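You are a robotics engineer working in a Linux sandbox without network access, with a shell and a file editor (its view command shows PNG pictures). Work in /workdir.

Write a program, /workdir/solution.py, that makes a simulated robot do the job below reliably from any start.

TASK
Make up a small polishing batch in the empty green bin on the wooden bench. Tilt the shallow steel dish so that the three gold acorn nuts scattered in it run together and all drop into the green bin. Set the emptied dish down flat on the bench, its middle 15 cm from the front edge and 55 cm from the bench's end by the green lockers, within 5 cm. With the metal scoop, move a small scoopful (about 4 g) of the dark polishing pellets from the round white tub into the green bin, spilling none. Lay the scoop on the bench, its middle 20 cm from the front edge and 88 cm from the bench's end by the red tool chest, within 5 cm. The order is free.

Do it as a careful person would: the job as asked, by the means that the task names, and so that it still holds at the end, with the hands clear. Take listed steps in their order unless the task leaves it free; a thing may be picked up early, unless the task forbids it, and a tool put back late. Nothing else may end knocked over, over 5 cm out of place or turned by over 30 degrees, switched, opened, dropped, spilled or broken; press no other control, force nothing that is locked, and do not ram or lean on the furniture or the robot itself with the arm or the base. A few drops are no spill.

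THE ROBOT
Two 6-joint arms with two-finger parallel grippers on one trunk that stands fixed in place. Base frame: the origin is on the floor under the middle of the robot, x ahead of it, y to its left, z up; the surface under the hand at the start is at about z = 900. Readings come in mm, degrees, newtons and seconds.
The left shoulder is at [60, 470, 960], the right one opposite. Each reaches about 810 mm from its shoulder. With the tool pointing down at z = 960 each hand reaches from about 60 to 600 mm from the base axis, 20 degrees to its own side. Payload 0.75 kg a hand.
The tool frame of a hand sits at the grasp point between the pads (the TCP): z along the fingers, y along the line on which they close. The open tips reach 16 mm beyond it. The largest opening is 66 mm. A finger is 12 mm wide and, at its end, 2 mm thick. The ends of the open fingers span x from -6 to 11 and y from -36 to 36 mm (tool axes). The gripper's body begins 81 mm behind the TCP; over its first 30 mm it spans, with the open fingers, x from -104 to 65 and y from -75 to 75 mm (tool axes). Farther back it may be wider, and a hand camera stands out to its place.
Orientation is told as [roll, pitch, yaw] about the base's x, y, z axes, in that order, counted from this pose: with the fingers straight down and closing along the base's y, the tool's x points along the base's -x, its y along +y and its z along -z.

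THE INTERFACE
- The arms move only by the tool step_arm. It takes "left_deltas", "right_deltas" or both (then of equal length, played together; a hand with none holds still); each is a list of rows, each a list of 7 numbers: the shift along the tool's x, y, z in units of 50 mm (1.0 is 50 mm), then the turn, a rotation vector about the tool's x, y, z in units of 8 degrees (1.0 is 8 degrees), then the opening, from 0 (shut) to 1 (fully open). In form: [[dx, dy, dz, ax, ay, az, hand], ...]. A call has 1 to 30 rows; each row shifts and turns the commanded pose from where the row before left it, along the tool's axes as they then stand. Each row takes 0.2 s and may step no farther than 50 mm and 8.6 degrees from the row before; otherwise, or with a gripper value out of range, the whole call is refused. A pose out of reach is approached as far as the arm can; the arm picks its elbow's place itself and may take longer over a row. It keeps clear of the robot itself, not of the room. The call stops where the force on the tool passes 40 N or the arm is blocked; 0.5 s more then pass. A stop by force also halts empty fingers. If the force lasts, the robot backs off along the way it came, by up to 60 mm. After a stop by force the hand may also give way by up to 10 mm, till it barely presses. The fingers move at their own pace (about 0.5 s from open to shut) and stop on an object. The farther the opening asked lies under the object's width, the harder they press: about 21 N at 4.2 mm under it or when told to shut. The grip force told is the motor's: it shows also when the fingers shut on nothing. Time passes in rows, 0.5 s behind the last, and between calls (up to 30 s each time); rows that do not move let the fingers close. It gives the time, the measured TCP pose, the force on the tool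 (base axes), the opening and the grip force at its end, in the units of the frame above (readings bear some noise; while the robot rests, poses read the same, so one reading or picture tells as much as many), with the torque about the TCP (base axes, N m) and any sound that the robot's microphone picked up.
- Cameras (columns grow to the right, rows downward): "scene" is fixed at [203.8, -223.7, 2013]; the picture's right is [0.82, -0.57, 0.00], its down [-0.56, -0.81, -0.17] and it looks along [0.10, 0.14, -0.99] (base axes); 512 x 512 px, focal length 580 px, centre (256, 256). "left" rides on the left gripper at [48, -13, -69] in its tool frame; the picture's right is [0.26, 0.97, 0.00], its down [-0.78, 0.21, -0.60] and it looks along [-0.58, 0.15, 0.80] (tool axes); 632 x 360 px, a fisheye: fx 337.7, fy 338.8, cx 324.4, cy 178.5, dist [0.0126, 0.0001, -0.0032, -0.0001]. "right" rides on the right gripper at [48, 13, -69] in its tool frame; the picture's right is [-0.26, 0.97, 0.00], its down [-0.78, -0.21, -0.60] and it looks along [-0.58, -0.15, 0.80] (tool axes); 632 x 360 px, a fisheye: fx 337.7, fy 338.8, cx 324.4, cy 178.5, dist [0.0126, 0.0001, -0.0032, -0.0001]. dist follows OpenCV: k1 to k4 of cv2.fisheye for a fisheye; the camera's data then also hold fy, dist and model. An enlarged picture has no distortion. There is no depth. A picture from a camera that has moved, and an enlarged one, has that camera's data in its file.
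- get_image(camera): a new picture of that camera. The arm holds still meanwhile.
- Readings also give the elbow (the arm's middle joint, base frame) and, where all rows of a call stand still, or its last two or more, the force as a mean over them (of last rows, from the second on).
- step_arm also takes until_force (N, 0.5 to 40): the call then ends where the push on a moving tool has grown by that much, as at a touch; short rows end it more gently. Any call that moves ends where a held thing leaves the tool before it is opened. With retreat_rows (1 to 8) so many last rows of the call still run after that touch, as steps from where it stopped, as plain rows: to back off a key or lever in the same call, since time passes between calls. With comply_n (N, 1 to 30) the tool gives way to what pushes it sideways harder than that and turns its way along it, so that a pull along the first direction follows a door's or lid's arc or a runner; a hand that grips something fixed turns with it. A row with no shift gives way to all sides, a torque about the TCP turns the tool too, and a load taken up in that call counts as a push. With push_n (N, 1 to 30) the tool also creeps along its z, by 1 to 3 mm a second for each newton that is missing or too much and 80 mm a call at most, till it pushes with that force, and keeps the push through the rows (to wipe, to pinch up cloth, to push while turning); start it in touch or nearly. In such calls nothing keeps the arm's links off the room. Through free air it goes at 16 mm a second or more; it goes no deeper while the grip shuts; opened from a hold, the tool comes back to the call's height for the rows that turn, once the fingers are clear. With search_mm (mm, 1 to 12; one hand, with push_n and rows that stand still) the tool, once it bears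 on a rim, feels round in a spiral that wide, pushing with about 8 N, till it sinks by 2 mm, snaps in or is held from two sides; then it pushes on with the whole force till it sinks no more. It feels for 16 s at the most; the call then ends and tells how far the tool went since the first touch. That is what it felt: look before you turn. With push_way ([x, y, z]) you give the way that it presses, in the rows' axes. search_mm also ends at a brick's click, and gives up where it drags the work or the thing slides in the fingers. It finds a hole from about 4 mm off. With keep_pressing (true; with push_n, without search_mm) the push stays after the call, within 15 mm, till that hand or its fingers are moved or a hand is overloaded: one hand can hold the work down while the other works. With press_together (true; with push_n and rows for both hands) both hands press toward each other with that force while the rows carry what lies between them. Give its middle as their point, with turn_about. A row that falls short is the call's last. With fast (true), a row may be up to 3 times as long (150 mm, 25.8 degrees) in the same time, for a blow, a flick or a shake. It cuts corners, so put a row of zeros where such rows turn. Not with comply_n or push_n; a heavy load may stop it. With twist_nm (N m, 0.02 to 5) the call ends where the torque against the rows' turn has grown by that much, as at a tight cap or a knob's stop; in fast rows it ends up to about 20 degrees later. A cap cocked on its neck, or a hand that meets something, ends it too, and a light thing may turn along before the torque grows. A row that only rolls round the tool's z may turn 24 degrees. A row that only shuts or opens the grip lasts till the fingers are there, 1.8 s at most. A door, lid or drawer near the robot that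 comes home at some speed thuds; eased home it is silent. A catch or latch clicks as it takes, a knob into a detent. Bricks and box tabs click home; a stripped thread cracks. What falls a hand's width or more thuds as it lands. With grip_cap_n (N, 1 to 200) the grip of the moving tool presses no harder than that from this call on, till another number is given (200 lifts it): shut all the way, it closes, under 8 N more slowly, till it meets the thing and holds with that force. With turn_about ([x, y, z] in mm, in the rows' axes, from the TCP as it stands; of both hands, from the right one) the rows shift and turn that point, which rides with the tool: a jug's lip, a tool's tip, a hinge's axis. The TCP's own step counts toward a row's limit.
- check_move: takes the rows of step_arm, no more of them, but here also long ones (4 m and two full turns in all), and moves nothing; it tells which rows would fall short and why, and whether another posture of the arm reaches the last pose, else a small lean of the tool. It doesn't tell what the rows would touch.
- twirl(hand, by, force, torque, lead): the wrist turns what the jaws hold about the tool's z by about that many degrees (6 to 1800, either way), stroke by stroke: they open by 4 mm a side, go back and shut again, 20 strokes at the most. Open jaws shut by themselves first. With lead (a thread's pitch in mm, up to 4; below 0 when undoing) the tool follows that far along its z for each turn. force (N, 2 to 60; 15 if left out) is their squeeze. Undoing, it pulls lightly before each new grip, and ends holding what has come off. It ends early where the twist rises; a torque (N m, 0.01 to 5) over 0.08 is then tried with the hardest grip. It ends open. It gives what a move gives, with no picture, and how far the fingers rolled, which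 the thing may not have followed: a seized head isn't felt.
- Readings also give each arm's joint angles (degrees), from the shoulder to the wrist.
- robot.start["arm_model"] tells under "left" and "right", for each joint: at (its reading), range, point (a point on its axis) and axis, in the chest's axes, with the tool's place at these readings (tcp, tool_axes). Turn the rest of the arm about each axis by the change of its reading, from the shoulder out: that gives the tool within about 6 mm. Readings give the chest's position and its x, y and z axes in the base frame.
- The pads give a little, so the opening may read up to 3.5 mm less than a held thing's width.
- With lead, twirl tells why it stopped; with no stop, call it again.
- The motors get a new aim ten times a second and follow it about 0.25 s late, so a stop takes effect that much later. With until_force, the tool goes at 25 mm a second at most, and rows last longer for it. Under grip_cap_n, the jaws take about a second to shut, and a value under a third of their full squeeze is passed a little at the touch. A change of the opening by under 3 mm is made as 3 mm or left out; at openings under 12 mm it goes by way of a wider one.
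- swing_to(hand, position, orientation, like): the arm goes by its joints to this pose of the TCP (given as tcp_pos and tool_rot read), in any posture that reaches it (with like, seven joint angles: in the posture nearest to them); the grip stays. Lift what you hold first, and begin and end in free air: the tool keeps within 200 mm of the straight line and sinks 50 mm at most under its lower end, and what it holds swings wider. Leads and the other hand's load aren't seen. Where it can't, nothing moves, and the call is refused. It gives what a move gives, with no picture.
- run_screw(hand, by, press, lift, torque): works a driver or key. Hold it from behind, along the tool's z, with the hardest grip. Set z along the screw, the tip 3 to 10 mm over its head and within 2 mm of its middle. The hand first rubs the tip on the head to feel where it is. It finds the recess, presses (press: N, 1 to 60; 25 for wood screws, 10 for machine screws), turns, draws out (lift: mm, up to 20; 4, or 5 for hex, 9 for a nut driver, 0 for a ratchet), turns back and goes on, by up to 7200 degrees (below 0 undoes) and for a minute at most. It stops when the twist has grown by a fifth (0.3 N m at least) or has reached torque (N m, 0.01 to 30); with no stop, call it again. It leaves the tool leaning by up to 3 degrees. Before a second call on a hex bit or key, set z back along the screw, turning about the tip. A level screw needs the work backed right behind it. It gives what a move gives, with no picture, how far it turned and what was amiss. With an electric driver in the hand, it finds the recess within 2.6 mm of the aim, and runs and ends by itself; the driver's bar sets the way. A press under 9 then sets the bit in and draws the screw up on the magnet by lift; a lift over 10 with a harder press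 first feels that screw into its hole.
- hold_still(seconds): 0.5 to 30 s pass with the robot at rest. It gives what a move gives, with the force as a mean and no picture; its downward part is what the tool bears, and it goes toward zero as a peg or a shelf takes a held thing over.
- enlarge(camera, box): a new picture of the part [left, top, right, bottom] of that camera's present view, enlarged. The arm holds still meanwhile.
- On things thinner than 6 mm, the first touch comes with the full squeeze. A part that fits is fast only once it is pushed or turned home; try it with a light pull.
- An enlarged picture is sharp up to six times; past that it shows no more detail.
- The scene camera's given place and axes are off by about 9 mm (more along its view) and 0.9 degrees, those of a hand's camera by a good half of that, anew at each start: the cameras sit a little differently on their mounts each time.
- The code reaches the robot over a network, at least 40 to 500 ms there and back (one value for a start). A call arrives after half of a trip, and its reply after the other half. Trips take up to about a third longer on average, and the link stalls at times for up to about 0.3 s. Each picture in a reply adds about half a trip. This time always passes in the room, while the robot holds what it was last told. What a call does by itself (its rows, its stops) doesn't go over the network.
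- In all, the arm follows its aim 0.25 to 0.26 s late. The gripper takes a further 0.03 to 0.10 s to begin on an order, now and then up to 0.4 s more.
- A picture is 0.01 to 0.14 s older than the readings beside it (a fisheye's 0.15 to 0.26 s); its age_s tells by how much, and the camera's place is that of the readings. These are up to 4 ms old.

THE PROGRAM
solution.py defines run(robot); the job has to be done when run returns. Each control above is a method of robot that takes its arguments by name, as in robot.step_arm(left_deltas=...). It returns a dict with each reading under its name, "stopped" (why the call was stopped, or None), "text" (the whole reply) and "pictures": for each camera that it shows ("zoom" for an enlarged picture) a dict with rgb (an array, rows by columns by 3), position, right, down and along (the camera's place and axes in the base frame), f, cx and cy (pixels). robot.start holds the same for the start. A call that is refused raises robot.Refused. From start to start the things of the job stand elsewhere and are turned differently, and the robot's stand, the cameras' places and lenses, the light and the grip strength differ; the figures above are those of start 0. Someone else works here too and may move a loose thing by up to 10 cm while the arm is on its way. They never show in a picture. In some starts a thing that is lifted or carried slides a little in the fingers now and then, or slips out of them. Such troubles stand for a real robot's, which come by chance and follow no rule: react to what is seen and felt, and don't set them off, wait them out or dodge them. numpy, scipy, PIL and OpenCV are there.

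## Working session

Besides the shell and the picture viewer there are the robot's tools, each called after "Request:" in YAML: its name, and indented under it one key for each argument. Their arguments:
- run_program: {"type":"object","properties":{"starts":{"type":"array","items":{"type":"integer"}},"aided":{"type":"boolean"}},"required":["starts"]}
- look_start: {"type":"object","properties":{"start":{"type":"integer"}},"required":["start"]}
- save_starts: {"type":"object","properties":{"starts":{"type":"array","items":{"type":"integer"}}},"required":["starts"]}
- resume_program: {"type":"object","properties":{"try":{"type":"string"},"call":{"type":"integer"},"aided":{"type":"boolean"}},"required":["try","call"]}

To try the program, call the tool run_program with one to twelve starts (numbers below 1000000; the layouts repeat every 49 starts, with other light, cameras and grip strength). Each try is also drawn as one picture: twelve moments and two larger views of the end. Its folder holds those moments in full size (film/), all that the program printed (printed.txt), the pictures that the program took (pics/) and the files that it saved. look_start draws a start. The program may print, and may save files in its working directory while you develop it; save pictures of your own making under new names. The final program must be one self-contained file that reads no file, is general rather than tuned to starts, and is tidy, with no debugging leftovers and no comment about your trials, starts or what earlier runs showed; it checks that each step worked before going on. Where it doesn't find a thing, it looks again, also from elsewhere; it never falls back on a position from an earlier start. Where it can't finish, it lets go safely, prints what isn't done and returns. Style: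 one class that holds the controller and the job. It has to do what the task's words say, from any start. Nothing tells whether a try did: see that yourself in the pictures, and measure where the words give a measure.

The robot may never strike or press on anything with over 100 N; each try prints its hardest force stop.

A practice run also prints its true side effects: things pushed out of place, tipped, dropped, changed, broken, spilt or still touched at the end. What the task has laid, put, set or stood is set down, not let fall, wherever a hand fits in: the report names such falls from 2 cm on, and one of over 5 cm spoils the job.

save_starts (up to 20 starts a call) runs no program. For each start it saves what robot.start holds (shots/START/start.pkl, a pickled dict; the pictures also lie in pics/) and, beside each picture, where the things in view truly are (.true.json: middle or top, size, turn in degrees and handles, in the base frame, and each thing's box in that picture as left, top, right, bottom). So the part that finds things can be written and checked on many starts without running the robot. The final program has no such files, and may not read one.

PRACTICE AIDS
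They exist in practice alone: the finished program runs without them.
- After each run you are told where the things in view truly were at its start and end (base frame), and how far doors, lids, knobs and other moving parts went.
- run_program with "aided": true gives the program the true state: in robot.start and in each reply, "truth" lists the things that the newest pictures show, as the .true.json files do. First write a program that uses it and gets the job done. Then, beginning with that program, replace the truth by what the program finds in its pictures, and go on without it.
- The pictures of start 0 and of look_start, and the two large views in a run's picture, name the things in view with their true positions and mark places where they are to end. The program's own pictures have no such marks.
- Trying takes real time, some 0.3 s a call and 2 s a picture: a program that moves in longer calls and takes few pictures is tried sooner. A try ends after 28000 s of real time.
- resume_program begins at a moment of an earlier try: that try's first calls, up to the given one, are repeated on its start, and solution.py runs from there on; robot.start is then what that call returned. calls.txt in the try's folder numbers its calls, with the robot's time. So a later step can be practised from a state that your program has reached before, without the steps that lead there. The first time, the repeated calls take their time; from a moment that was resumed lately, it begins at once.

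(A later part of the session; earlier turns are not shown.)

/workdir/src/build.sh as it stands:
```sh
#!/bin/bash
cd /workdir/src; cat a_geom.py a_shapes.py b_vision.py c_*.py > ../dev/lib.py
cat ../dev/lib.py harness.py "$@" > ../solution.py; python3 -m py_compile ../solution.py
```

View /workdir/dev/m.png

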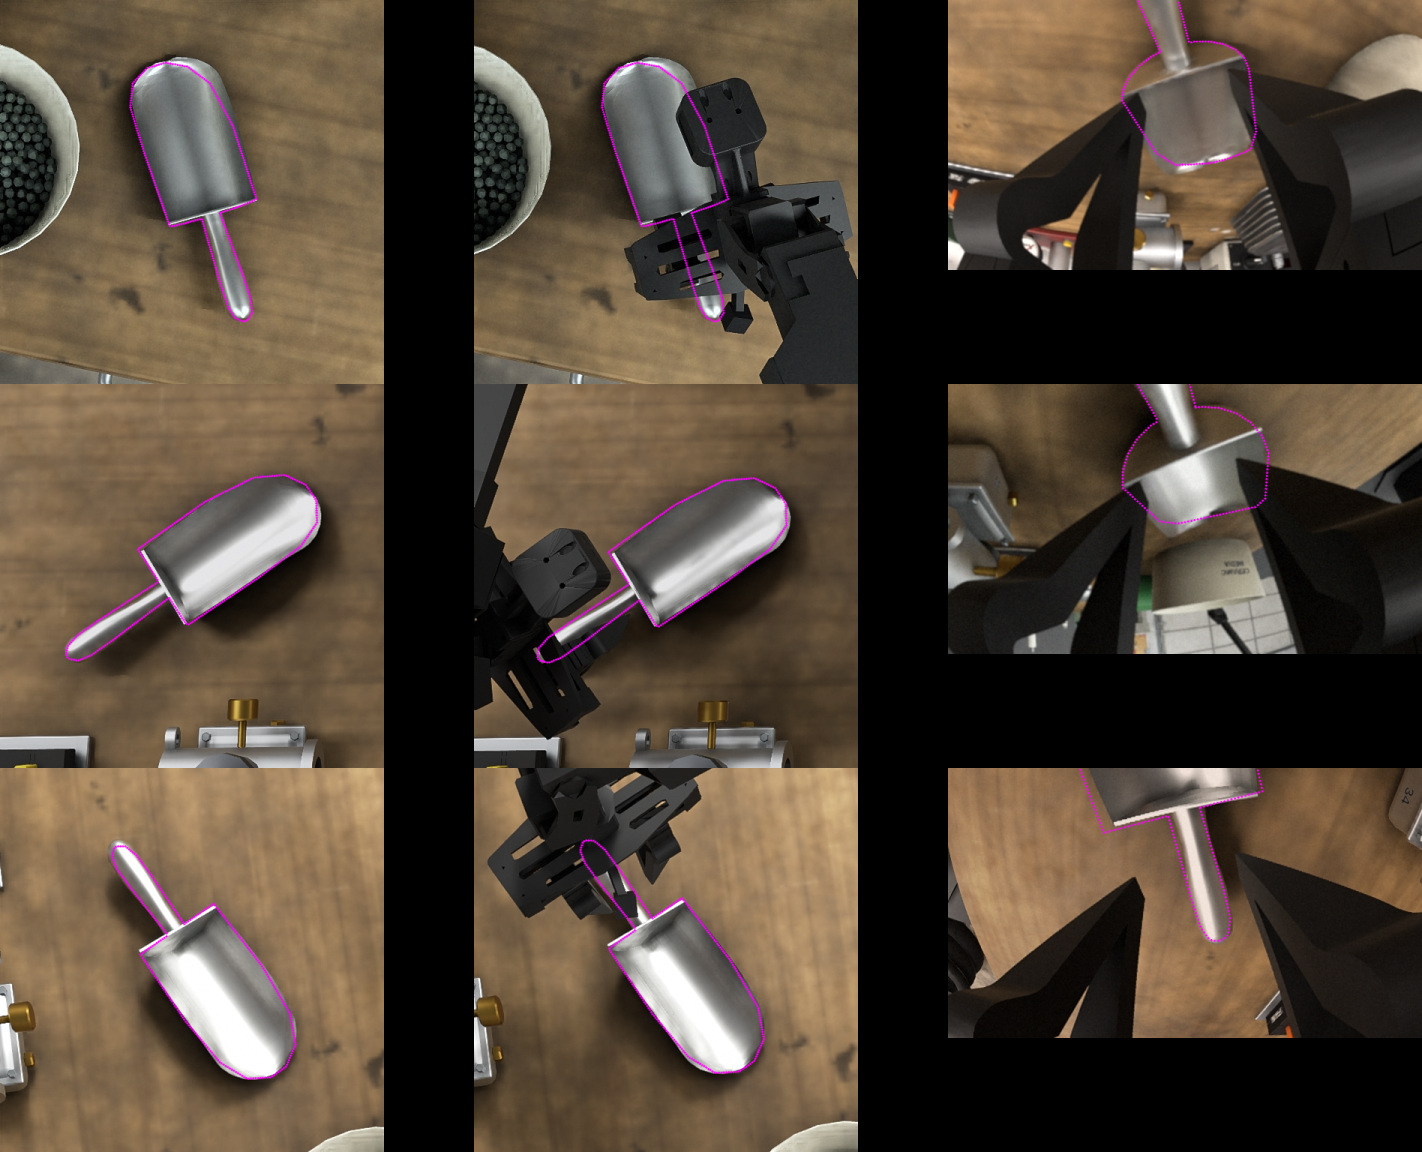

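```bash
cd /workdir; ls; ls src dev; cat build.sh; cat src/a_geom.py src/a_shapes.py
```

```text
__pycache__
dev
pics
runs
shots
solution.py
src
start0
dev:
base.py
cal.pkl
cams.pkl
dig.py
e1.py
e2.py
e3.py
e4.py
e5.py
e6.py
e7.py
e8.py
e9.py
hands.png
lag.py
lay.py
lib.py
m.png
m2.png
m3.png
mont.py
mot.py
pnp.py
r1.py
r2.py
r3.py
r4.py
r5.py
r6.py
r7.py
replay.py
s1.py
s2.py
s3.py
s4.py
sheet0.png
sheet1.png
sheet2.png
sheet3.png
sheet4.png
tab.py
tab2.py
tab3.py
vis.py
viz.py

src:
a_geom.py
a_shapes.py
b_vision.py
build.sh
c_core.py
c_pick.py
harness.py
x1.py
x2.py
"""Make up a polishing batch: a scoopful of pellets and three nuts go into the green bin.

The cameras and the arms' joints are first calibrated against the grain of the bench top. Things are
then found by fitting their outlines to the pictures, and are looked at again before each contact.
Lengths are in mm and angles in degrees; a pose is a pair (position, rotation matrix) in the base frame.
"""
from itertools import product
from types import SimpleNamespace

import cv2
import numpy as np
from scipy.optimize import least_squares, minimize
from scipy.spatial.transform import Rotation

BENCH, CLUTTER_TOP = 900.0, 1040.0
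UP = np.array([0.0, 0.0, 1.0])
DOWN = np.diag([-1.0, 1.0, -1.0])  # the tool pointing straight down

# The arms. Joint values are (yaw, shoulder, elbow, roll, pitch, twist); postures are the right arm's.
SHOULDER = {"left": np.array([60.0, 470.0, 960.0]), "right": np.array([60.0, -470.0, 960.0])}
MIRROR = {"left": np.array([-1, 1, 1, -1, 1, -1]), "right": np.ones(6)}
UPPER_ARM, FOREARM, HAND, CRANK = 305.9, 300.0, 200.0, 11.3
JOINT_LOW = np.array([-170, -100, 10, -170, 12, -170])
JOINT_HIGH = np.array([170, 68, 165, 170, 124, 170])
FRICTION_LOW = np.array([-0.25, -1.2, -0.6, -0.3, -0.5, -0.25])  # how far each joint trails its aim
FRICTION_HIGH = np.array([0.25, 0.35, 0.6, 0.3, 0.5, 0.25])
PARKED = np.array([-55, -30, 85, 0, 110, 0])
CALIBRATION_POSTURES = np.array([[-15, -10, 100, 35, 95, -35], [55, -15, 105, -50, 90, -115],
                                 [45, -10, 90, -45, 95, 10], [50, -5, 92, -20, 95, 110],
                                 [-35, -40, 120, 40, 80, 115], [-20, 22, 60, 55, 115, 95]])
END_POSTURE = {"left": np.array([-10, -3, 64, -16, 113, 65]), "right": np.array([-42, 10, 48, -18, 98, 32])}
GRIPPER = np.array([[x, y, z] for x in (-104, -50, 0, 65) for y in (-28, 28) for z in (-81, -125)]
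                   + [[x, y, z] for x in (-30, 35) for y in (-75, 75) for z in (-81, -111)]
                   + [[x, y, z] for x in (-40, 40) for y in (-40, 40) for z in (-160, -230)]
                   + [[0, y, z] for y in (-30, 30) for z in (0, -40)], float)

# A flat map of the bench's front part.
CELL = 2.0
MAP = np.stack(np.meshgrid(np.arange(150, 850, CELL), np.arange(-800, 800, CELL), [BENCH], indexing="ij"),
               -1)[:, :, 0]


def spin(vector):
    return Rotation.from_rotvec(np.radians(vector)).as_matrix()


def spin_of(rotation):
    return np.degrees(Rotation.from_matrix(rotation).as_rotvec())


def rx(angle):
    c, s = np.cos(np.radians(angle)), np.sin(np.radians(angle))
    return np.array([[1, 0, 0], [0, c, -s], [0, s, c]])


def ry(angle):
    c, s = np.cos(np.radians(angle)), np.sin(np.radians(angle))
    return np.array([[c, 0, s], [0, 1, 0], [-s, 0, c]])


def rz(angle):
    c, s = np.cos(np.radians(angle)), np.sin(np.radians(angle))
    return np.array([[c, -s, 0], [s, c, 0], [0, 0, 1]])


def bearing(vector):
    return np.degrees(np.arctan2(vector[1], vector[0]))


def place(pose, points):
    return pose[0] + np.asarray(points, float) @ pose[1].T


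def chain(first, second):
    return place(first, second[0]), first[1] @ second[1]


def inverse(pose):
    return -pose[1].T @ pose[0], pose[1].T


def shifted(pose, shift):
    return pose[0] + shift, pose[1]


def tool_pose(hand, q):
    upper, fore = rz(q[0]) @ ry(q[1] + CRANK), rz(q[0]) @ ry(q[1] + q[2])
    tool = fore @ rz(q[3]) @ ry(q[4]) @ rz(q[5])
    return SHOULDER[hand] + UPPER_ARM * upper[:, 2] + FOREARM * fore[:, 2] + HAND * tool[:, 2], tool


def joints_for(hand, pose):
    """The joint values that bring the tool to a pose, or as near as the arm is long."""
    wrist = pose[0] - HAND * pose[1][:, 2] - SHOULDER[hand]
    span = np.clip(np.linalg.norm(wrist), 20, UPPER_ARM + FOREARM - 0.01)
    lean = np.arctan2(np.hypot(*wrist[:2]), wrist[2])
    upper = np.degrees(lean - np.arccos((UPPER_ARM ** 2 + span ** 2 - FOREARM ** 2) / (2 * UPPER_ARM * span)))
    fore = np.degrees(lean + np.arccos((FOREARM ** 2 + span ** 2 - UPPER_ARM ** 2) / (2 * FOREARM * span)))
    m = (rz(bearing(wrist)) @ ry(fore)).T @ pose[1]
    return np.array([bearing(wrist), upper - CRANK, fore - upper + CRANK, bearing(m[:, 2]),
                     np.degrees(np.arccos(np.clip(m[2, 2], -1, 1))), bearing([-m[2, 0], m[2, 1]])])


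def between(poses, step=30.0, swing=6.0):
    """The poses after the first, filled in so that no step is longer or turns farther than given."""
    path = []
    for (p0, r0), (p1, r1) in zip(poses, poses[1:]):
        turn = spin_of(r0.T @ r1)
        count = int(np.ceil(max(np.linalg.norm(p1 - p0) / step, np.linalg.norm(turn) / swing, 1)))
        path += [(p0 + (p1 - p0) * k / count, r0 @ spin(turn * k / count)) for k in range(1, count + 1)]
    return path


def ease(hand, poses):
    """How far the joints stay from their limits along a way; below zero it cannot be followed."""
    q = np.array([joints_for(hand, pose) for pose in poses[:1] + between(poses, 40, 12)])
    if len(q) > 1 and np.abs(np.diff(q, axis=0)).max() > 90:
        return -90.0
    return min((q - JOINT_LOW).min(), (JOINT_HIGH - q).min())


def box(length, width, height):
    along = np.linspace(-0.5, 0.5, 7)
    ring = [(a, b) for a in along for b in along if 0.5 in (abs(a), abs(b))]
    return np.array([[a * length, b * width, z] for a, b in ring for z in (0, height)])


def cone(foot, rim, height):
    return np.array([rz(a) @ [r, 0, z] for a in range(0, 360, 10) for r, z in ((foot, 0), (rim, height))])


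def ribs(*sections):
    """Points on arcs about the x axis, each given as (x, radius, height of its centre, half its angle)."""
    return np.array([[x, 0, z] + rx(a) @ [0, 0, -r] for x, r, z, half in sections
                     for a in np.linspace(-half, half, 13)])


# The things as convex parts; each has its origin on the bench under its middle, the scoop its nose at +x.
SHAPES = {"tub": [cone(74, 84, 80)], "bin": [box(160, 110, 60)], "dish": [box(120, 150, 25)],
          "scoop": [ribs((-21, 35, 35, 98), (40, 37, 37, 85), (80, 37, 37, 65), (100, 35, 37, 42), (109, 30, 37, 15)),
                    ribs((-109.5, 2, 25, 180), (-105, 7, 25, 180), (-95, 9.5, 25, 180), (-75, 9.5, 25, 180),
                         (-45, 7.5, 25, 180), (-21, 7.5, 25, 180))]}
SYMMETRY = {"tub": 1, "bin": 180, "dish": 180, "scoop": 360}


WORKING_LEAN, SCOOP_OPENING = 45, 0.55
SCOOP_BACK = np.array([-7.0, 0.0, 0.0])


def scoop_grasp(lean, flip=0):
    """The tool on the handle's neck, leaning back, with its fingertips against the bowl's back plate."""
    reach = 16 * np.sin(np.radians(lean)) + 6 * np.cos(np.radians(lean)) if lean else 17
    return np.array([-20.5 - reach, 0, 21.5]), ry(-lean) @ DOWN @ rz(flip)

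cat: build.sh: No such file or directory
```

```bash
cd /workdir; cat src/b_vision.py
```

```text
def lens(view, angle):
    return angle * (1 + np.polyval([*view.dist[::-1], 0], angle * angle))


def project(view, points, pose=None):
    position, rotation = pose or view.pose
    d = (np.asarray(points, float) - position) @ rotation
    off_axis = np.hypot(d[..., 0], d[..., 1]) + 1e-9
    if view.dist is None:
        scale = 1 / np.maximum(d[..., 2], 1e-3)
    else:
        scale = lens(view, np.arctan2(off_axis, d[..., 2])) / off_axis
    return np.clip(view.centre + view.focal * d[..., :2] * scale[..., None], -3000, 3000)


def rays(view, pixels):
    """Directions in the camera's own axes."""
    m = (np.asarray(pixels, float) - view.centre) / view.focal
    radius = np.linalg.norm(m, axis=-1, keepdims=True) + 1e-9
    angle = np.arctan(radius)
    if view.dist is not None:
        for _ in range(6):
            angle = angle + radius - lens(view, angle)
    return np.concatenate([m / radius * np.sin(angle), np.cos(angle)], -1)


def landing(pose, directions, height=BENCH):
    d = directions @ pose[1].T
    return pose[0] + d * (height - pose[0][2]) / np.minimum(d[..., 2:], -1e-3)


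def sample(view, image, points, pose=None):
    pixels = project(view, points, pose).astype(np.float32).reshape(-1, np.shape(points)[-2], 2)
    return cv2.remap(image.astype(np.float32), pixels, None, cv2.INTER_LINEAR).reshape(np.shape(points)[:-1])


def nudged(pose, change):
    return pose[0] + change[:3], spin(change[3:]) @ pose[1]


def blur(image, sigma):
    return cv2.GaussianBlur(image.astype(np.float32), (0, 0), sigma)


def tones(rgb):
    """Warmth, greenness and lightness of each pixel, on a logarithmic scale."""
    red, green, blue = np.log(blur(rgb, 0.8) + 6).transpose(2, 0, 1)
    return np.dstack([red - blue, green - (red + blue) / 2, (red + green + blue) / 3])


def wood_tone(tone):
    """The commonest brown among the pixels."""
    brown = tone[(np.abs(tone - [0.8, 0.05, 4.7]) < [0.45, 0.12, 0.9]).all(-1)]
    if len(brown) < 500:
        raise RuntimeError("a camera does not see the bench")
    middle = np.median(brown, 0)
    return np.median(brown[(np.abs(brown - middle) < [0.15, 0.07, 0.6]).all(-1)], 0)


def is_wood(view):
    warm, green, light = view.tone.transpose(2, 0, 1)
    return (np.abs(warm) < 0.2) & (np.abs(green) < 0.07) & (light > -0.9) & (light < 0.5)


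def grain(view, pose):
    """The wood's pattern as the view shows it on the map, and where it shows it."""
    wood = cv2.morphologyEx(is_wood(view).astype(np.uint8), cv2.MORPH_CLOSE, np.ones((3, 3)))
    wood = cv2.erode(wood, np.ones((7, 7)), borderValue=0)
    d = MAP - pose[0]
    reach = np.linalg.norm(d, axis=2)
    sharp = (reach ** 2 < -3.5 * d[..., 2] * view.focal[0]) & (d @ pose[1][:, 2] > 0.3 * reach)
    seen = ((sample(view, wood, MAP, pose) > 0.99) & sharp).astype(np.float32)
    light = sample(view, view.tone[..., 2], MAP, pose) * seen
    fine, coarse = (blur(light, sigma) / (blur(seen, sigma) + 1e-4) for sigma in (1.2, 6))
    return np.tanh((fine - coarse) / 0.06) * seen, seen


def match_grain(view, pose, reference, reach, half=22):
    """Pairs of rays of the view and the points of the reference map that show the same grain."""
    def correlate(area, patch):
        return cv2.matchTemplate(area, patch, cv2.TM_CCORR)

    pattern, seen = grain(view, pose)
    n = int(reach / CELL)
    known_pattern, known = (np.pad(image, n) for image in reference)
    here, there = [], []
    for i in range(0, len(MAP) - 2 * half, half):
        for j in range(0, MAP.shape[1] - 2 * half, half):
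            box = np.s_[i:i + 2 * half, j:j + 2 * half]
            wide = np.s_[i:i + 2 * (half + n), j:j + 2 * (half + n)]
            patch, mask = pattern[box], seen[box]
            if mask.mean() < 0.5:
                continue
            power = correlate(known_pattern[wide] ** 2, mask) * correlate(known[wide], patch ** 2)
            shared = np.minimum(1, correlate(known[wide], mask) / (0.4 * mask.size))
            score = correlate(known_pattern[wide], patch) / np.sqrt(np.maximum(power, 1e-3)) * shared
            k, l = np.unravel_index(score.argmax(), score.shape)
            if score[k, l] > 0.5 and 0 < min(k, l) and max(k, l) < 2 * n:
                peak = [0.5 * (a - c) / (a - 2 * b + c - 1e-9)
                        for a, b, c in (score[k - 1:k + 2, l], score[k, l - 1:l + 2])]
                here.append(MAP[box][mask > 0].mean(0))
                there.append(here[-1] + CELL * np.array([k - n + peak[0], l - n + peak[1], 0]))
    return (np.reshape(here, (-1, 3)) - pose[0]) @ pose[1], np.reshape(there, (-1, 3))


def register(view, reference):
    """Those matches of a hand's view with the map that agree on one place of its camera."""
    def misses(change):
        return (landing(nudged(view.pose, change), directions) - points)[:, :2]

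    change, leeway = np.zeros(6), np.array([20, 20, 20, 4, 4, 4])
    for reach, scatter in ((80, 6), (20, 2), (8, 1)):
        directions, points = match_grain(view, nudged(view.pose, change), reference, reach)
        if len(points) < 8:
            return directions[:0], points[:0]
        for scale in (4 * scatter, scatter):
            change = least_squares(lambda x: np.append(misses(x), x / leeway), change, loss="cauchy",
                                   f_scale=scale, x_scale=leeway).x
    good = np.linalg.norm(misses(change), axis=1) < 2.5
    good &= good.mean() > 0.6 and good.sum() >= 8
    return directions[good], points[good]


def fill(shape, outlines):
    mask = np.zeros(shape[:2], np.uint8)
    for outline in outlines:
        cv2.fillConvexPoly(mask, cv2.convexHull(np.round(outline * 16).astype(np.int32)), 1, cv2.LINE_8, 4)
    return mask


def silhouette(view, name, pose):
    return fill(view.tone.shape, [project(view, place(pose, part)) for part in SHAPES[name]])


def contour(view, name, pose, spacing=4.0):
    """Pixels along a thing's outline in a view, with their outward normals one mm long."""
    hulls = [cv2.convexHull(project(view, place(pose, part)).astype(np.float32))[:, 0] for part in SHAPES[name]]
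    pixels_per_mm = view.focal[0] / np.linalg.norm(pose[0] - view.pose[0])
    points, normals = [], []
    for hull in hulls:
        sides = np.roll(hull, -1, 0) - hull
        lengths = np.linalg.norm(sides, axis=1) + 1e-9
        ends = np.cumsum(lengths)
        along = np.linspace(0, ends[-1], 1 + int(ends[-1] / (spacing * pixels_per_mm)), endpoint=False)
        k = np.searchsorted(ends, along, side="right")
        points.append(hull[k] + sides[k] * (1 - (ends[k] - along) / lengths[k])[:, None])
        normals.append(sides[k, ::-1] * [1, -1] / lengths[k, None] * pixels_per_mm)
    points, normals = np.concatenate(points), np.concatenate(normals)
    outer = np.ones(len(points), bool)
    for hull in hulls if len(hulls) > 1 else []:
        sides, offsets = np.roll(hull, -1, 0) - hull, (points + normals)[:, None] - hull
        outer &= (sides[:, 0] * offsets[..., 1] - sides[:, 1] * offsets[..., 0] < 0).any(1)
    return points[outer], normals[outer]


def flanks(view, evidence, name, pose, depths):
    """The mean evidence just inside and just outside each point of a thing's outline."""
    points, normals = contour(view, name, pose)
    pixels = points[:, None] + normals[:, None] * np.append(np.negative(depths), depths)[:, None]
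    values = cv2.remap(evidence, pixels.astype(np.float32), None, cv2.INTER_LINEAR)
    return values[:, :len(depths)].mean(1), values[:, len(depths):].mean(1)


def fit_outline(name, sights, pose_of, steps, leeway=None):
    """Vary a thing's pose till its outline parts it best from its ground in all (view, evidence) pairs.

    Gives the pose and the shares of the outline that the pictures confirm and that they deny.
    """
    def cost(x, depths):
        contrast = [np.subtract(*flanks(*sight, name, pose_of(x), depths)) for sight in sights]
        return -sum(c.mean() for c in contrast) + (0 if leeway is None else 0.02 * np.sum((x / leeway) ** 2))

    x = np.zeros(len(steps))
    for depths, size in (([2, 5, 9, 14], 1.0), ([0.7, 1.5, 3, 5], 0.4), ([0.5, 1, 2], 0.15)):
        simplex = x + np.vstack([0 * x, np.diag(steps)]) * size
        x = minimize(cost, x, args=(depths,), method="Nelder-Mead",
                     options=dict(initial_simplex=simplex, xatol=0.3 * size, fatol=0.01)).x
    return (pose_of(x), *agreement(name, sights, pose_of(x)))


def agreement(name, sights, pose):
    sides = [flanks(*sight, name, pose, [2.5, 4]) for sight in sights]
    confirmed = [np.mean((inside > 0.3) & (outside < -0.3)) for inside, outside in sides]
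    denied = [np.mean(inside < -0.3) for inside, _ in sides]
    return max(confirmed), max(denied)


def candidates(name, sights, count=3):
    """The likeliest poses of a thing anywhere on the map."""
    height = max(part[:, 2].max() for part in SHAPES[name]) / 2
    ground = (MAP + height * UP)[::2, ::2]
    evidence = np.clip(sum(sample(view, image, ground) for view, image in sights), -1, 3)
    headings = np.arange(0, SYMMETRY[name], 8)
    scores = []
    for heading in headings:
        body = fill((71, 71), [(part @ rz(heading).T)[:, 1::-1] / (2 * CELL) + 35 for part in SHAPES[name]])
        rim = cv2.dilate(body, np.ones((9, 9))) - body
        scores.append(cv2.filter2D(evidence, -1, body / body.sum() - rim / rim.sum(),
                                   borderType=cv2.BORDER_CONSTANT))
    best, turned = np.max(scores, 0), np.argmax(scores, 0)
    poses = []
    for _ in range(count):
        cell = np.unravel_index(best.argmax(), best.shape)
        poses.append((ground[cell] - height * UP, rz(headings[turned[cell]])))
        best[np.linalg.norm(ground - ground[cell], axis=2) < 50] = -9
    return poses


def step_along(values, coordinates, width=20):
    """Where a profile rises most steeply, and by how much."""
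    rise = np.convolve(values, np.repeat([1, -1], width) / width, "valid")
    k = rise.argmax()
    return coordinates[k + width - 1:k + width + 1].mean(), rise[k]
```

```bash
cd /workdir; cat src/c_core.py
```

```text
class Job:
    """The controller of both arms and the job that they do."""

    def __init__(self, robot):
        self.robot = robot
        self.now = robot.start
        self.jaws = {hand: 1.0 for hand in SHOULDER}
        self.lead = {hand: np.zeros(6) for hand in SHOULDER}
        self.zero = {hand: np.zeros(6) for hand in SHOULDER}
        self.mount = {camera: np.zeros(6) for camera in ("scene", *SHOULDER)}
        self.wood, self.wide, self.things, self.held = {}, {}, {}, {}
        self.matches, self.pattern = [], None
        self.front, self.ends = -np.inf, {}

    # ---- moving

    def read_pose(self, hand):
        roll, pitch, yaw = self.now[hand + "_tool_rot"]
        return np.array(self.now[hand + "_tcp_pos"], float), rz(yaw) @ ry(pitch) @ rx(roll) @ DOWN

    def joints(self, hand):
        return joints_for(hand, self.read_pose(hand)) + self.zero[hand]

    def pose(self, hand):
        return tool_pose(hand, self.joints(hand))

    def rows(self, hand, path):
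        """Rows that take the joints through a path, each joint aimed ahead by what its friction holds back."""
        q = self.joints(hand)
        aims = [tool_pose(hand, q - self.zero[hand] + self.lead[hand])]
        for goal in path:
            self.lead[hand] = np.clip(self.lead[hand] + 4 * (goal - q), FRICTION_LOW, FRICTION_HIGH)
            aims.append(tool_pose(hand, goal - self.zero[hand] + self.lead[hand]))
            q = goal
        aims = aims[:1] + between(aims, 48, 8.4)
        steps = [chain(inverse(a), b) for a, b in zip(aims, aims[1:])]
        return [[*(shift / 50).tolist(), *(spin_of(turn) / 8).tolist(), self.jaws[hand]] for shift, turn in steps]

    def play(self, paths, **options):
        """Follow a joint path with each hand named; tells whether they were followed to the end."""
        rows = {hand: self.rows(hand, path) for hand, path in paths.items()}
        count = max(map(len, rows.values()))
        for hand in rows:
            rows[hand] += [[0.0] * 6 + [self.jaws[hand]]] * (count - len(rows[hand]))
        for first in range(0, count, 30):
            self.now = self.robot.step_arm(**{hand + "_deltas": rows[hand][first:first + 30] for hand in rows},
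                                           **options)
            if self.now["stopped"]:
                self.lead.update({hand: np.zeros(6) for hand in rows})
                return False
        return True

    def move(self, hand, *poses, step=30.0, swing=6.0, **options):
        """Take the tool along straight lines through the poses."""
        path = between([self.pose(hand), *poses], step, swing)
        return self.play({hand: [joints_for(hand, pose) for pose in path]}, **options)

    def settle(self, hand, pose, within=1.5):
        for _ in range(3):
            shift, turn = chain(inverse(self.pose(hand)), pose)
            if np.linalg.norm(shift) < within and np.linalg.norm(spin_of(turn)) < 0.6 * within:
                break
            self.move(hand, pose)

    def swing(self, goals):
        """Take each hand named straight to a set of joint values."""
        paths = {}
        for hand, goal in goals.items():
            q = self.joints(hand)
            paths[hand] = np.linspace(q, goal, 2 + int(np.abs(goal - q).max() / 6))[1:]
        return self.play(paths)

    def overhead(self, hand, pose):
        """The pose raised over the clutter, as far as the arm reaches."""
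        raised = [shifted(pose, max(height - pose[0][2], 0) * UP) for height in (1110, 1070, 1030)]
        return next((high for high in raised if ease(hand, [pose, high]) > 3), pose)

    def travel(self, hand, pose):
        """Take the empty hand up, across and down to a pose."""
        self.move(hand, self.overhead(hand, self.pose(hand)))
        self.swing({hand: joints_for(hand, self.overhead(hand, pose))})
        self.move(hand, pose)

    def park(self, hand):
        if np.abs(self.joints(hand) - PARKED * MIRROR[hand]).max() > 10:
            self.move(hand, self.overhead(hand, self.pose(hand)))
            self.swing({hand: PARKED * MIRROR[hand]})

    def grip(self, hand, opening):
        """Set the jaws and give the width that they come to."""
        self.jaws[hand] = opening
        self.now = self.robot.step_arm(**{hand + "_deltas": [[0.0] * 6 + [opening]] * 2})
        return self.now[hand + "_width"]

    # ---- seeing

    def camera_pose(self, view, zero, mount):
        if view.camera == "scene":
            return nudged(view.given, mount)
        return chain(tool_pose(view.camera, view.joints + zero), nudged(view.given, mount))

    def correct(self, view):
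        view.pose = self.camera_pose(view, self.zero.get(view.camera), self.mount[view.camera])
        return view

    def view_of(self, camera, picture):
        axes = np.transpose([picture["right"], picture["down"], picture["along"]])
        view = SimpleNamespace(camera=camera, tone=tones(picture["rgb"]),
                               given=(np.array(picture["position"], float), Rotation.from_matrix(axes).as_matrix()),
                               focal=np.array([picture["f"], picture.get("fy", picture["f"])]),
                               centre=np.array([picture["cx"], picture["cy"]]),
                               dist=picture["dist"] if picture.get("model") == "fisheye" else None)
        if camera != "scene":
            view.joints = joints_for(camera, self.read_pose(camera))
            view.given = chain(inverse(self.read_pose(camera)), view.given)
        if camera not in self.wood:
            self.wood[camera] = wood_tone(view.tone)
        view.tone = view.tone - self.wood[camera]
        return self.correct(view)

    def look(self, camera):
        self.wide[camera] = self.view_of(camera, self.robot.get_image(camera=camera)["pictures"][camera])
        return self.wide[camera]

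    def look_at(self, camera, point, radius):
        """An enlarged picture of what lies within a radius of a point."""
        wide = self.wide[camera]
        if camera != "scene":
            wide.joints = joints_for(camera, self.read_pose(camera))
        self.correct(wide)
        size = np.array(wide.tone.shape[1::-1])
        half = np.minimum(size / size.min() * radius * wide.focal[0] / np.linalg.norm(point - wide.pose[0]), size / 2)
        middle = np.clip(project(wide, point), half, size - half)
        reply = self.robot.enlarge(camera=camera, box=[int(v) for v in (*(middle - half), *(middle + half))])
        return self.view_of(camera, reply["pictures"]["zoom"])

    def map_grain(self):
        self.look("scene")
        tiles = [self.look_at("scene", np.array([480, y, BENCH]), 250) for y in (-480, -160, 160, 480)]
        patterns, seen = np.sum([grain(tile, tile.pose) for tile in tiles], 0)
        self.pattern = (patterns / np.maximum(seen, 1), np.minimum(seen, 1)), tiles[0].pose, self.wide["scene"]

    def add_matches(self, view):
        reference, mapped_from, _ = self.pattern
        directions, points = register(view, reference)
        if len(points):
            self.matches.append((view, directions, (points - mapped_from[0]) @ mapped_from[1], mapped_from))

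    def calibrate(self):
        """Find the joints' zero errors and the cameras' true places that make all matches of grain agree."""
        def misses(x):
            zero, mount = dict(left=x[:6], right=x[6:12]), dict(left=x[12:18], right=x[18:24])
            scene = nudged(self.wide["scene"].given, x[24:])
            gaps = [(landing(self.camera_pose(view, zero[view.camera], mount[view.camera]), directions)
                     - landing(scene, from_above))[:, :2] for view, directions, from_above, _ in self.matches]
            return np.append(np.concatenate(gaps) / 3, x / leeway)

        for hand in SHOULDER:
            if sum(view.camera == hand for view, *_ in self.matches) < 4:
                return False
        leeway = np.array([1.5, 1, 1, 3, 2.5, 2.5] * 2 + [5, 5, 7, 0.6, 0.6, 0.6] * 2 + [8, 8, 14, 0.8, 0.8, 0.8])
        fit = least_squares(misses, np.zeros(30), x_scale=leeway, loss="soft_l1", ftol=1e-4)
        self.zero = dict(left=fit.x[:6], right=fit.x[6:12])
        self.mount = dict(left=fit.x[12:18], right=fit.x[18:24], scene=fit.x[24:])
        self.misfit = 3 * np.median(np.abs(fit.fun[:-30]))
        return self.misfit < 2.5

    def measure_end(self, view, side):
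        """The bench's front edge and its end to one side (+1 is left), if the view shows that corner."""
        x, y = np.arange(80, 620, CELL), side * np.arange(500, 1600, CELL)
        ground = np.stack(np.meshgrid(x, y, [BENCH], indexing="ij"), -1)[:, :, 0]
        wood = is_wood(view)
        seen = sample(view, wood | (view.tone[..., 2] > -0.9), ground)
        wood = sample(view, wood, ground)
        corner = np.pad(np.full((40, 40), 1 / 1600, np.float32), ((40, 0), (0, 40)), constant_values=-1 / 4800)
        i, j = np.unravel_index(cv2.filter2D(wood, -1, corner).argmax(), wood.shape)
        along, across = np.s_[max(j - 60, 0):max(j - 5, 1)], np.s_[i + 5:i + 60]
        front, rise = step_along(wood[:, along].sum(1) / (seen[:, along].sum(1) + 3), x)
        end, fall = step_along(-wood[across].sum(0) / (seen[across].sum(0) + 3) * (np.abs(y) > abs(y[j]) - 100), y)
        return (front, end) if min(rise, fall) > 0.5 else None

    def survey(self):
        """Calibrate, and measure where the bench begins and ends."""
        self.swing({hand: PARKED * MIRROR[hand] for hand in SHOULDER})
        self.map_grain()
        for posture in CALIBRATION_POSTURES:
            self.swing({hand: posture * MIRROR[hand] for hand in SHOULDER})
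            for hand in SHOULDER:
                self.add_matches(self.look(hand))
        if not self.calibrate():
            raise RuntimeError("the cameras could not be calibrated")
        self.swing({hand: END_POSTURE[hand] * MIRROR[hand] for hand in SHOULDER})
        corners = {hand: self.measure_end(self.look(hand), side) for hand, side in (("left", 1), ("right", -1))}
        self.swing({hand: PARKED * MIRROR[hand] for hand in SHOULDER})
        if None in corners.values():
            raise RuntimeError("the bench's ends were not found")
        self.front = np.mean([front for front, _ in corners.values()])
        self.ends = {hand: end for hand, (_, end) in corners.items()}

    def evidence(self, view, name):
        """For each pixel +1 where it looks like the thing, -1 where it is bare bench, and else 0."""
        warm, green, light = view.tone.transpose(2, 0, 1)
        other = np.clip((-warm - 0.24) / 0.12, -1, 1)
        if name == "bin":
            return np.where((green > 0.15) | (other < 0), np.clip((green - 0.25) / 0.15, -1, 1), 0).astype(np.float32)
        image = np.where((green > 0.3) | ((light < -0.95) & (other > 0)), 0, other)
        image[(warm > 0.15) & (green > 0.08)] = name == "dish"
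        if name == "tub":
            image[(blur(green, 2) > 0.03) & (green < 0.3) & (other > 0) & (light < -0.3)] = 3
        rows, columns = np.mgrid[:len(image), :image.shape[1]]
        image[landing(view.pose, rays(view, np.dstack([columns, rows])))[..., 0] < self.front + 2] = 0
        for thing, pose in self.things.items():
            if thing != name and thing != "bin" and name != "tub":
                image[(silhouette(view, thing, pose) > 0) & (image > 0)] = 0
        return image.astype(np.float32)

    def fit_on_bench(self, name, sights, guess):
        def pose_of(x):
            return guess[0] + [x[0], x[1], 0], rz(x[2:].sum()) @ guess[1]

        sights = [(view, np.minimum(image, 1)) for view, image in sights]
        return fit_outline(name, sights, pose_of, [6, 6] if name == "tub" else [6, 6, 5])

    def find(self, name, hands=()):
        """Look for a thing with the scene camera and the hands' cameras: where it was, then all over the bench."""
        known = self.things.pop(name, None)
        from_hands = [(view, self.evidence(view, name)) for view in map(self.look, hands)]
        for anew in (False, True)[known is None:]:
            if anew:
                view = self.look("scene")
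                sights = [(view, self.evidence(view, name))] + from_hands
                known, confirmed, denied = max((self.fit_on_bench(name, sights, guess)
                                                for guess in candidates(name, sights)),
                                               key=lambda fit: fit[1] - 3 * fit[2])
            view = self.look_at("scene", known[0], 160)
            pose, confirmed, denied = self.fit_on_bench(name, [(view, self.evidence(view, name))] + from_hands, known)
            self.quality = confirmed, denied
            if confirmed > 0.35 and denied < 0.12:
                self.things[name] = pose
                return pose
        return None

    def search(self, name, hand):
        """Find a thing with the given hand out of the way, if need be from several places."""
        self.park(hand)
        pose = self.find(name)
        for posture in CALIBRATION_POSTURES:
            if pose is None:
                self.swing({hand: posture * MIRROR[hand]})
                pose = self.find(name, [hand])
        if pose is None:
            raise RuntimeError(f"the {name} was not found")
        self.park(hand)
        return pose

    def free_space(self, *ignored):
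        """A test whether points lie clear of all that the scene camera now sees on the bench."""
        view = self.look("scene")
        rows, columns = np.mgrid[:len(view.tone), :view.tone.shape[1]]
        taken = ~is_wood(view) & (landing(view.pose, rays(view, np.dstack([columns, rows])))[..., 0] > self.front + 8)
        for name, pose in self.things.items():
            outline = silhouette(view, name, pose)
            taken = taken & (cv2.dilate(outline, np.ones((7, 7))) == 0) if name in ignored else taken | (outline > 0)
        taken = cv2.morphologyEx(taken.astype(np.uint8), cv2.MORPH_OPEN, np.ones((4, 4)))
        room = cv2.distanceTransform(1 - taken, cv2.DIST_L2, 3) * (view.pose[0][2] - BENCH) / view.focal[0]

        def clearance(points):
            pixels = np.clip(project(view, points), 0, len(room) - 1).astype(int)
            return np.maximum(room[pixels[:, 1], pixels[:, 0]], points[:, 2] - CLUTTER_TOP).min()

        return clearance
```

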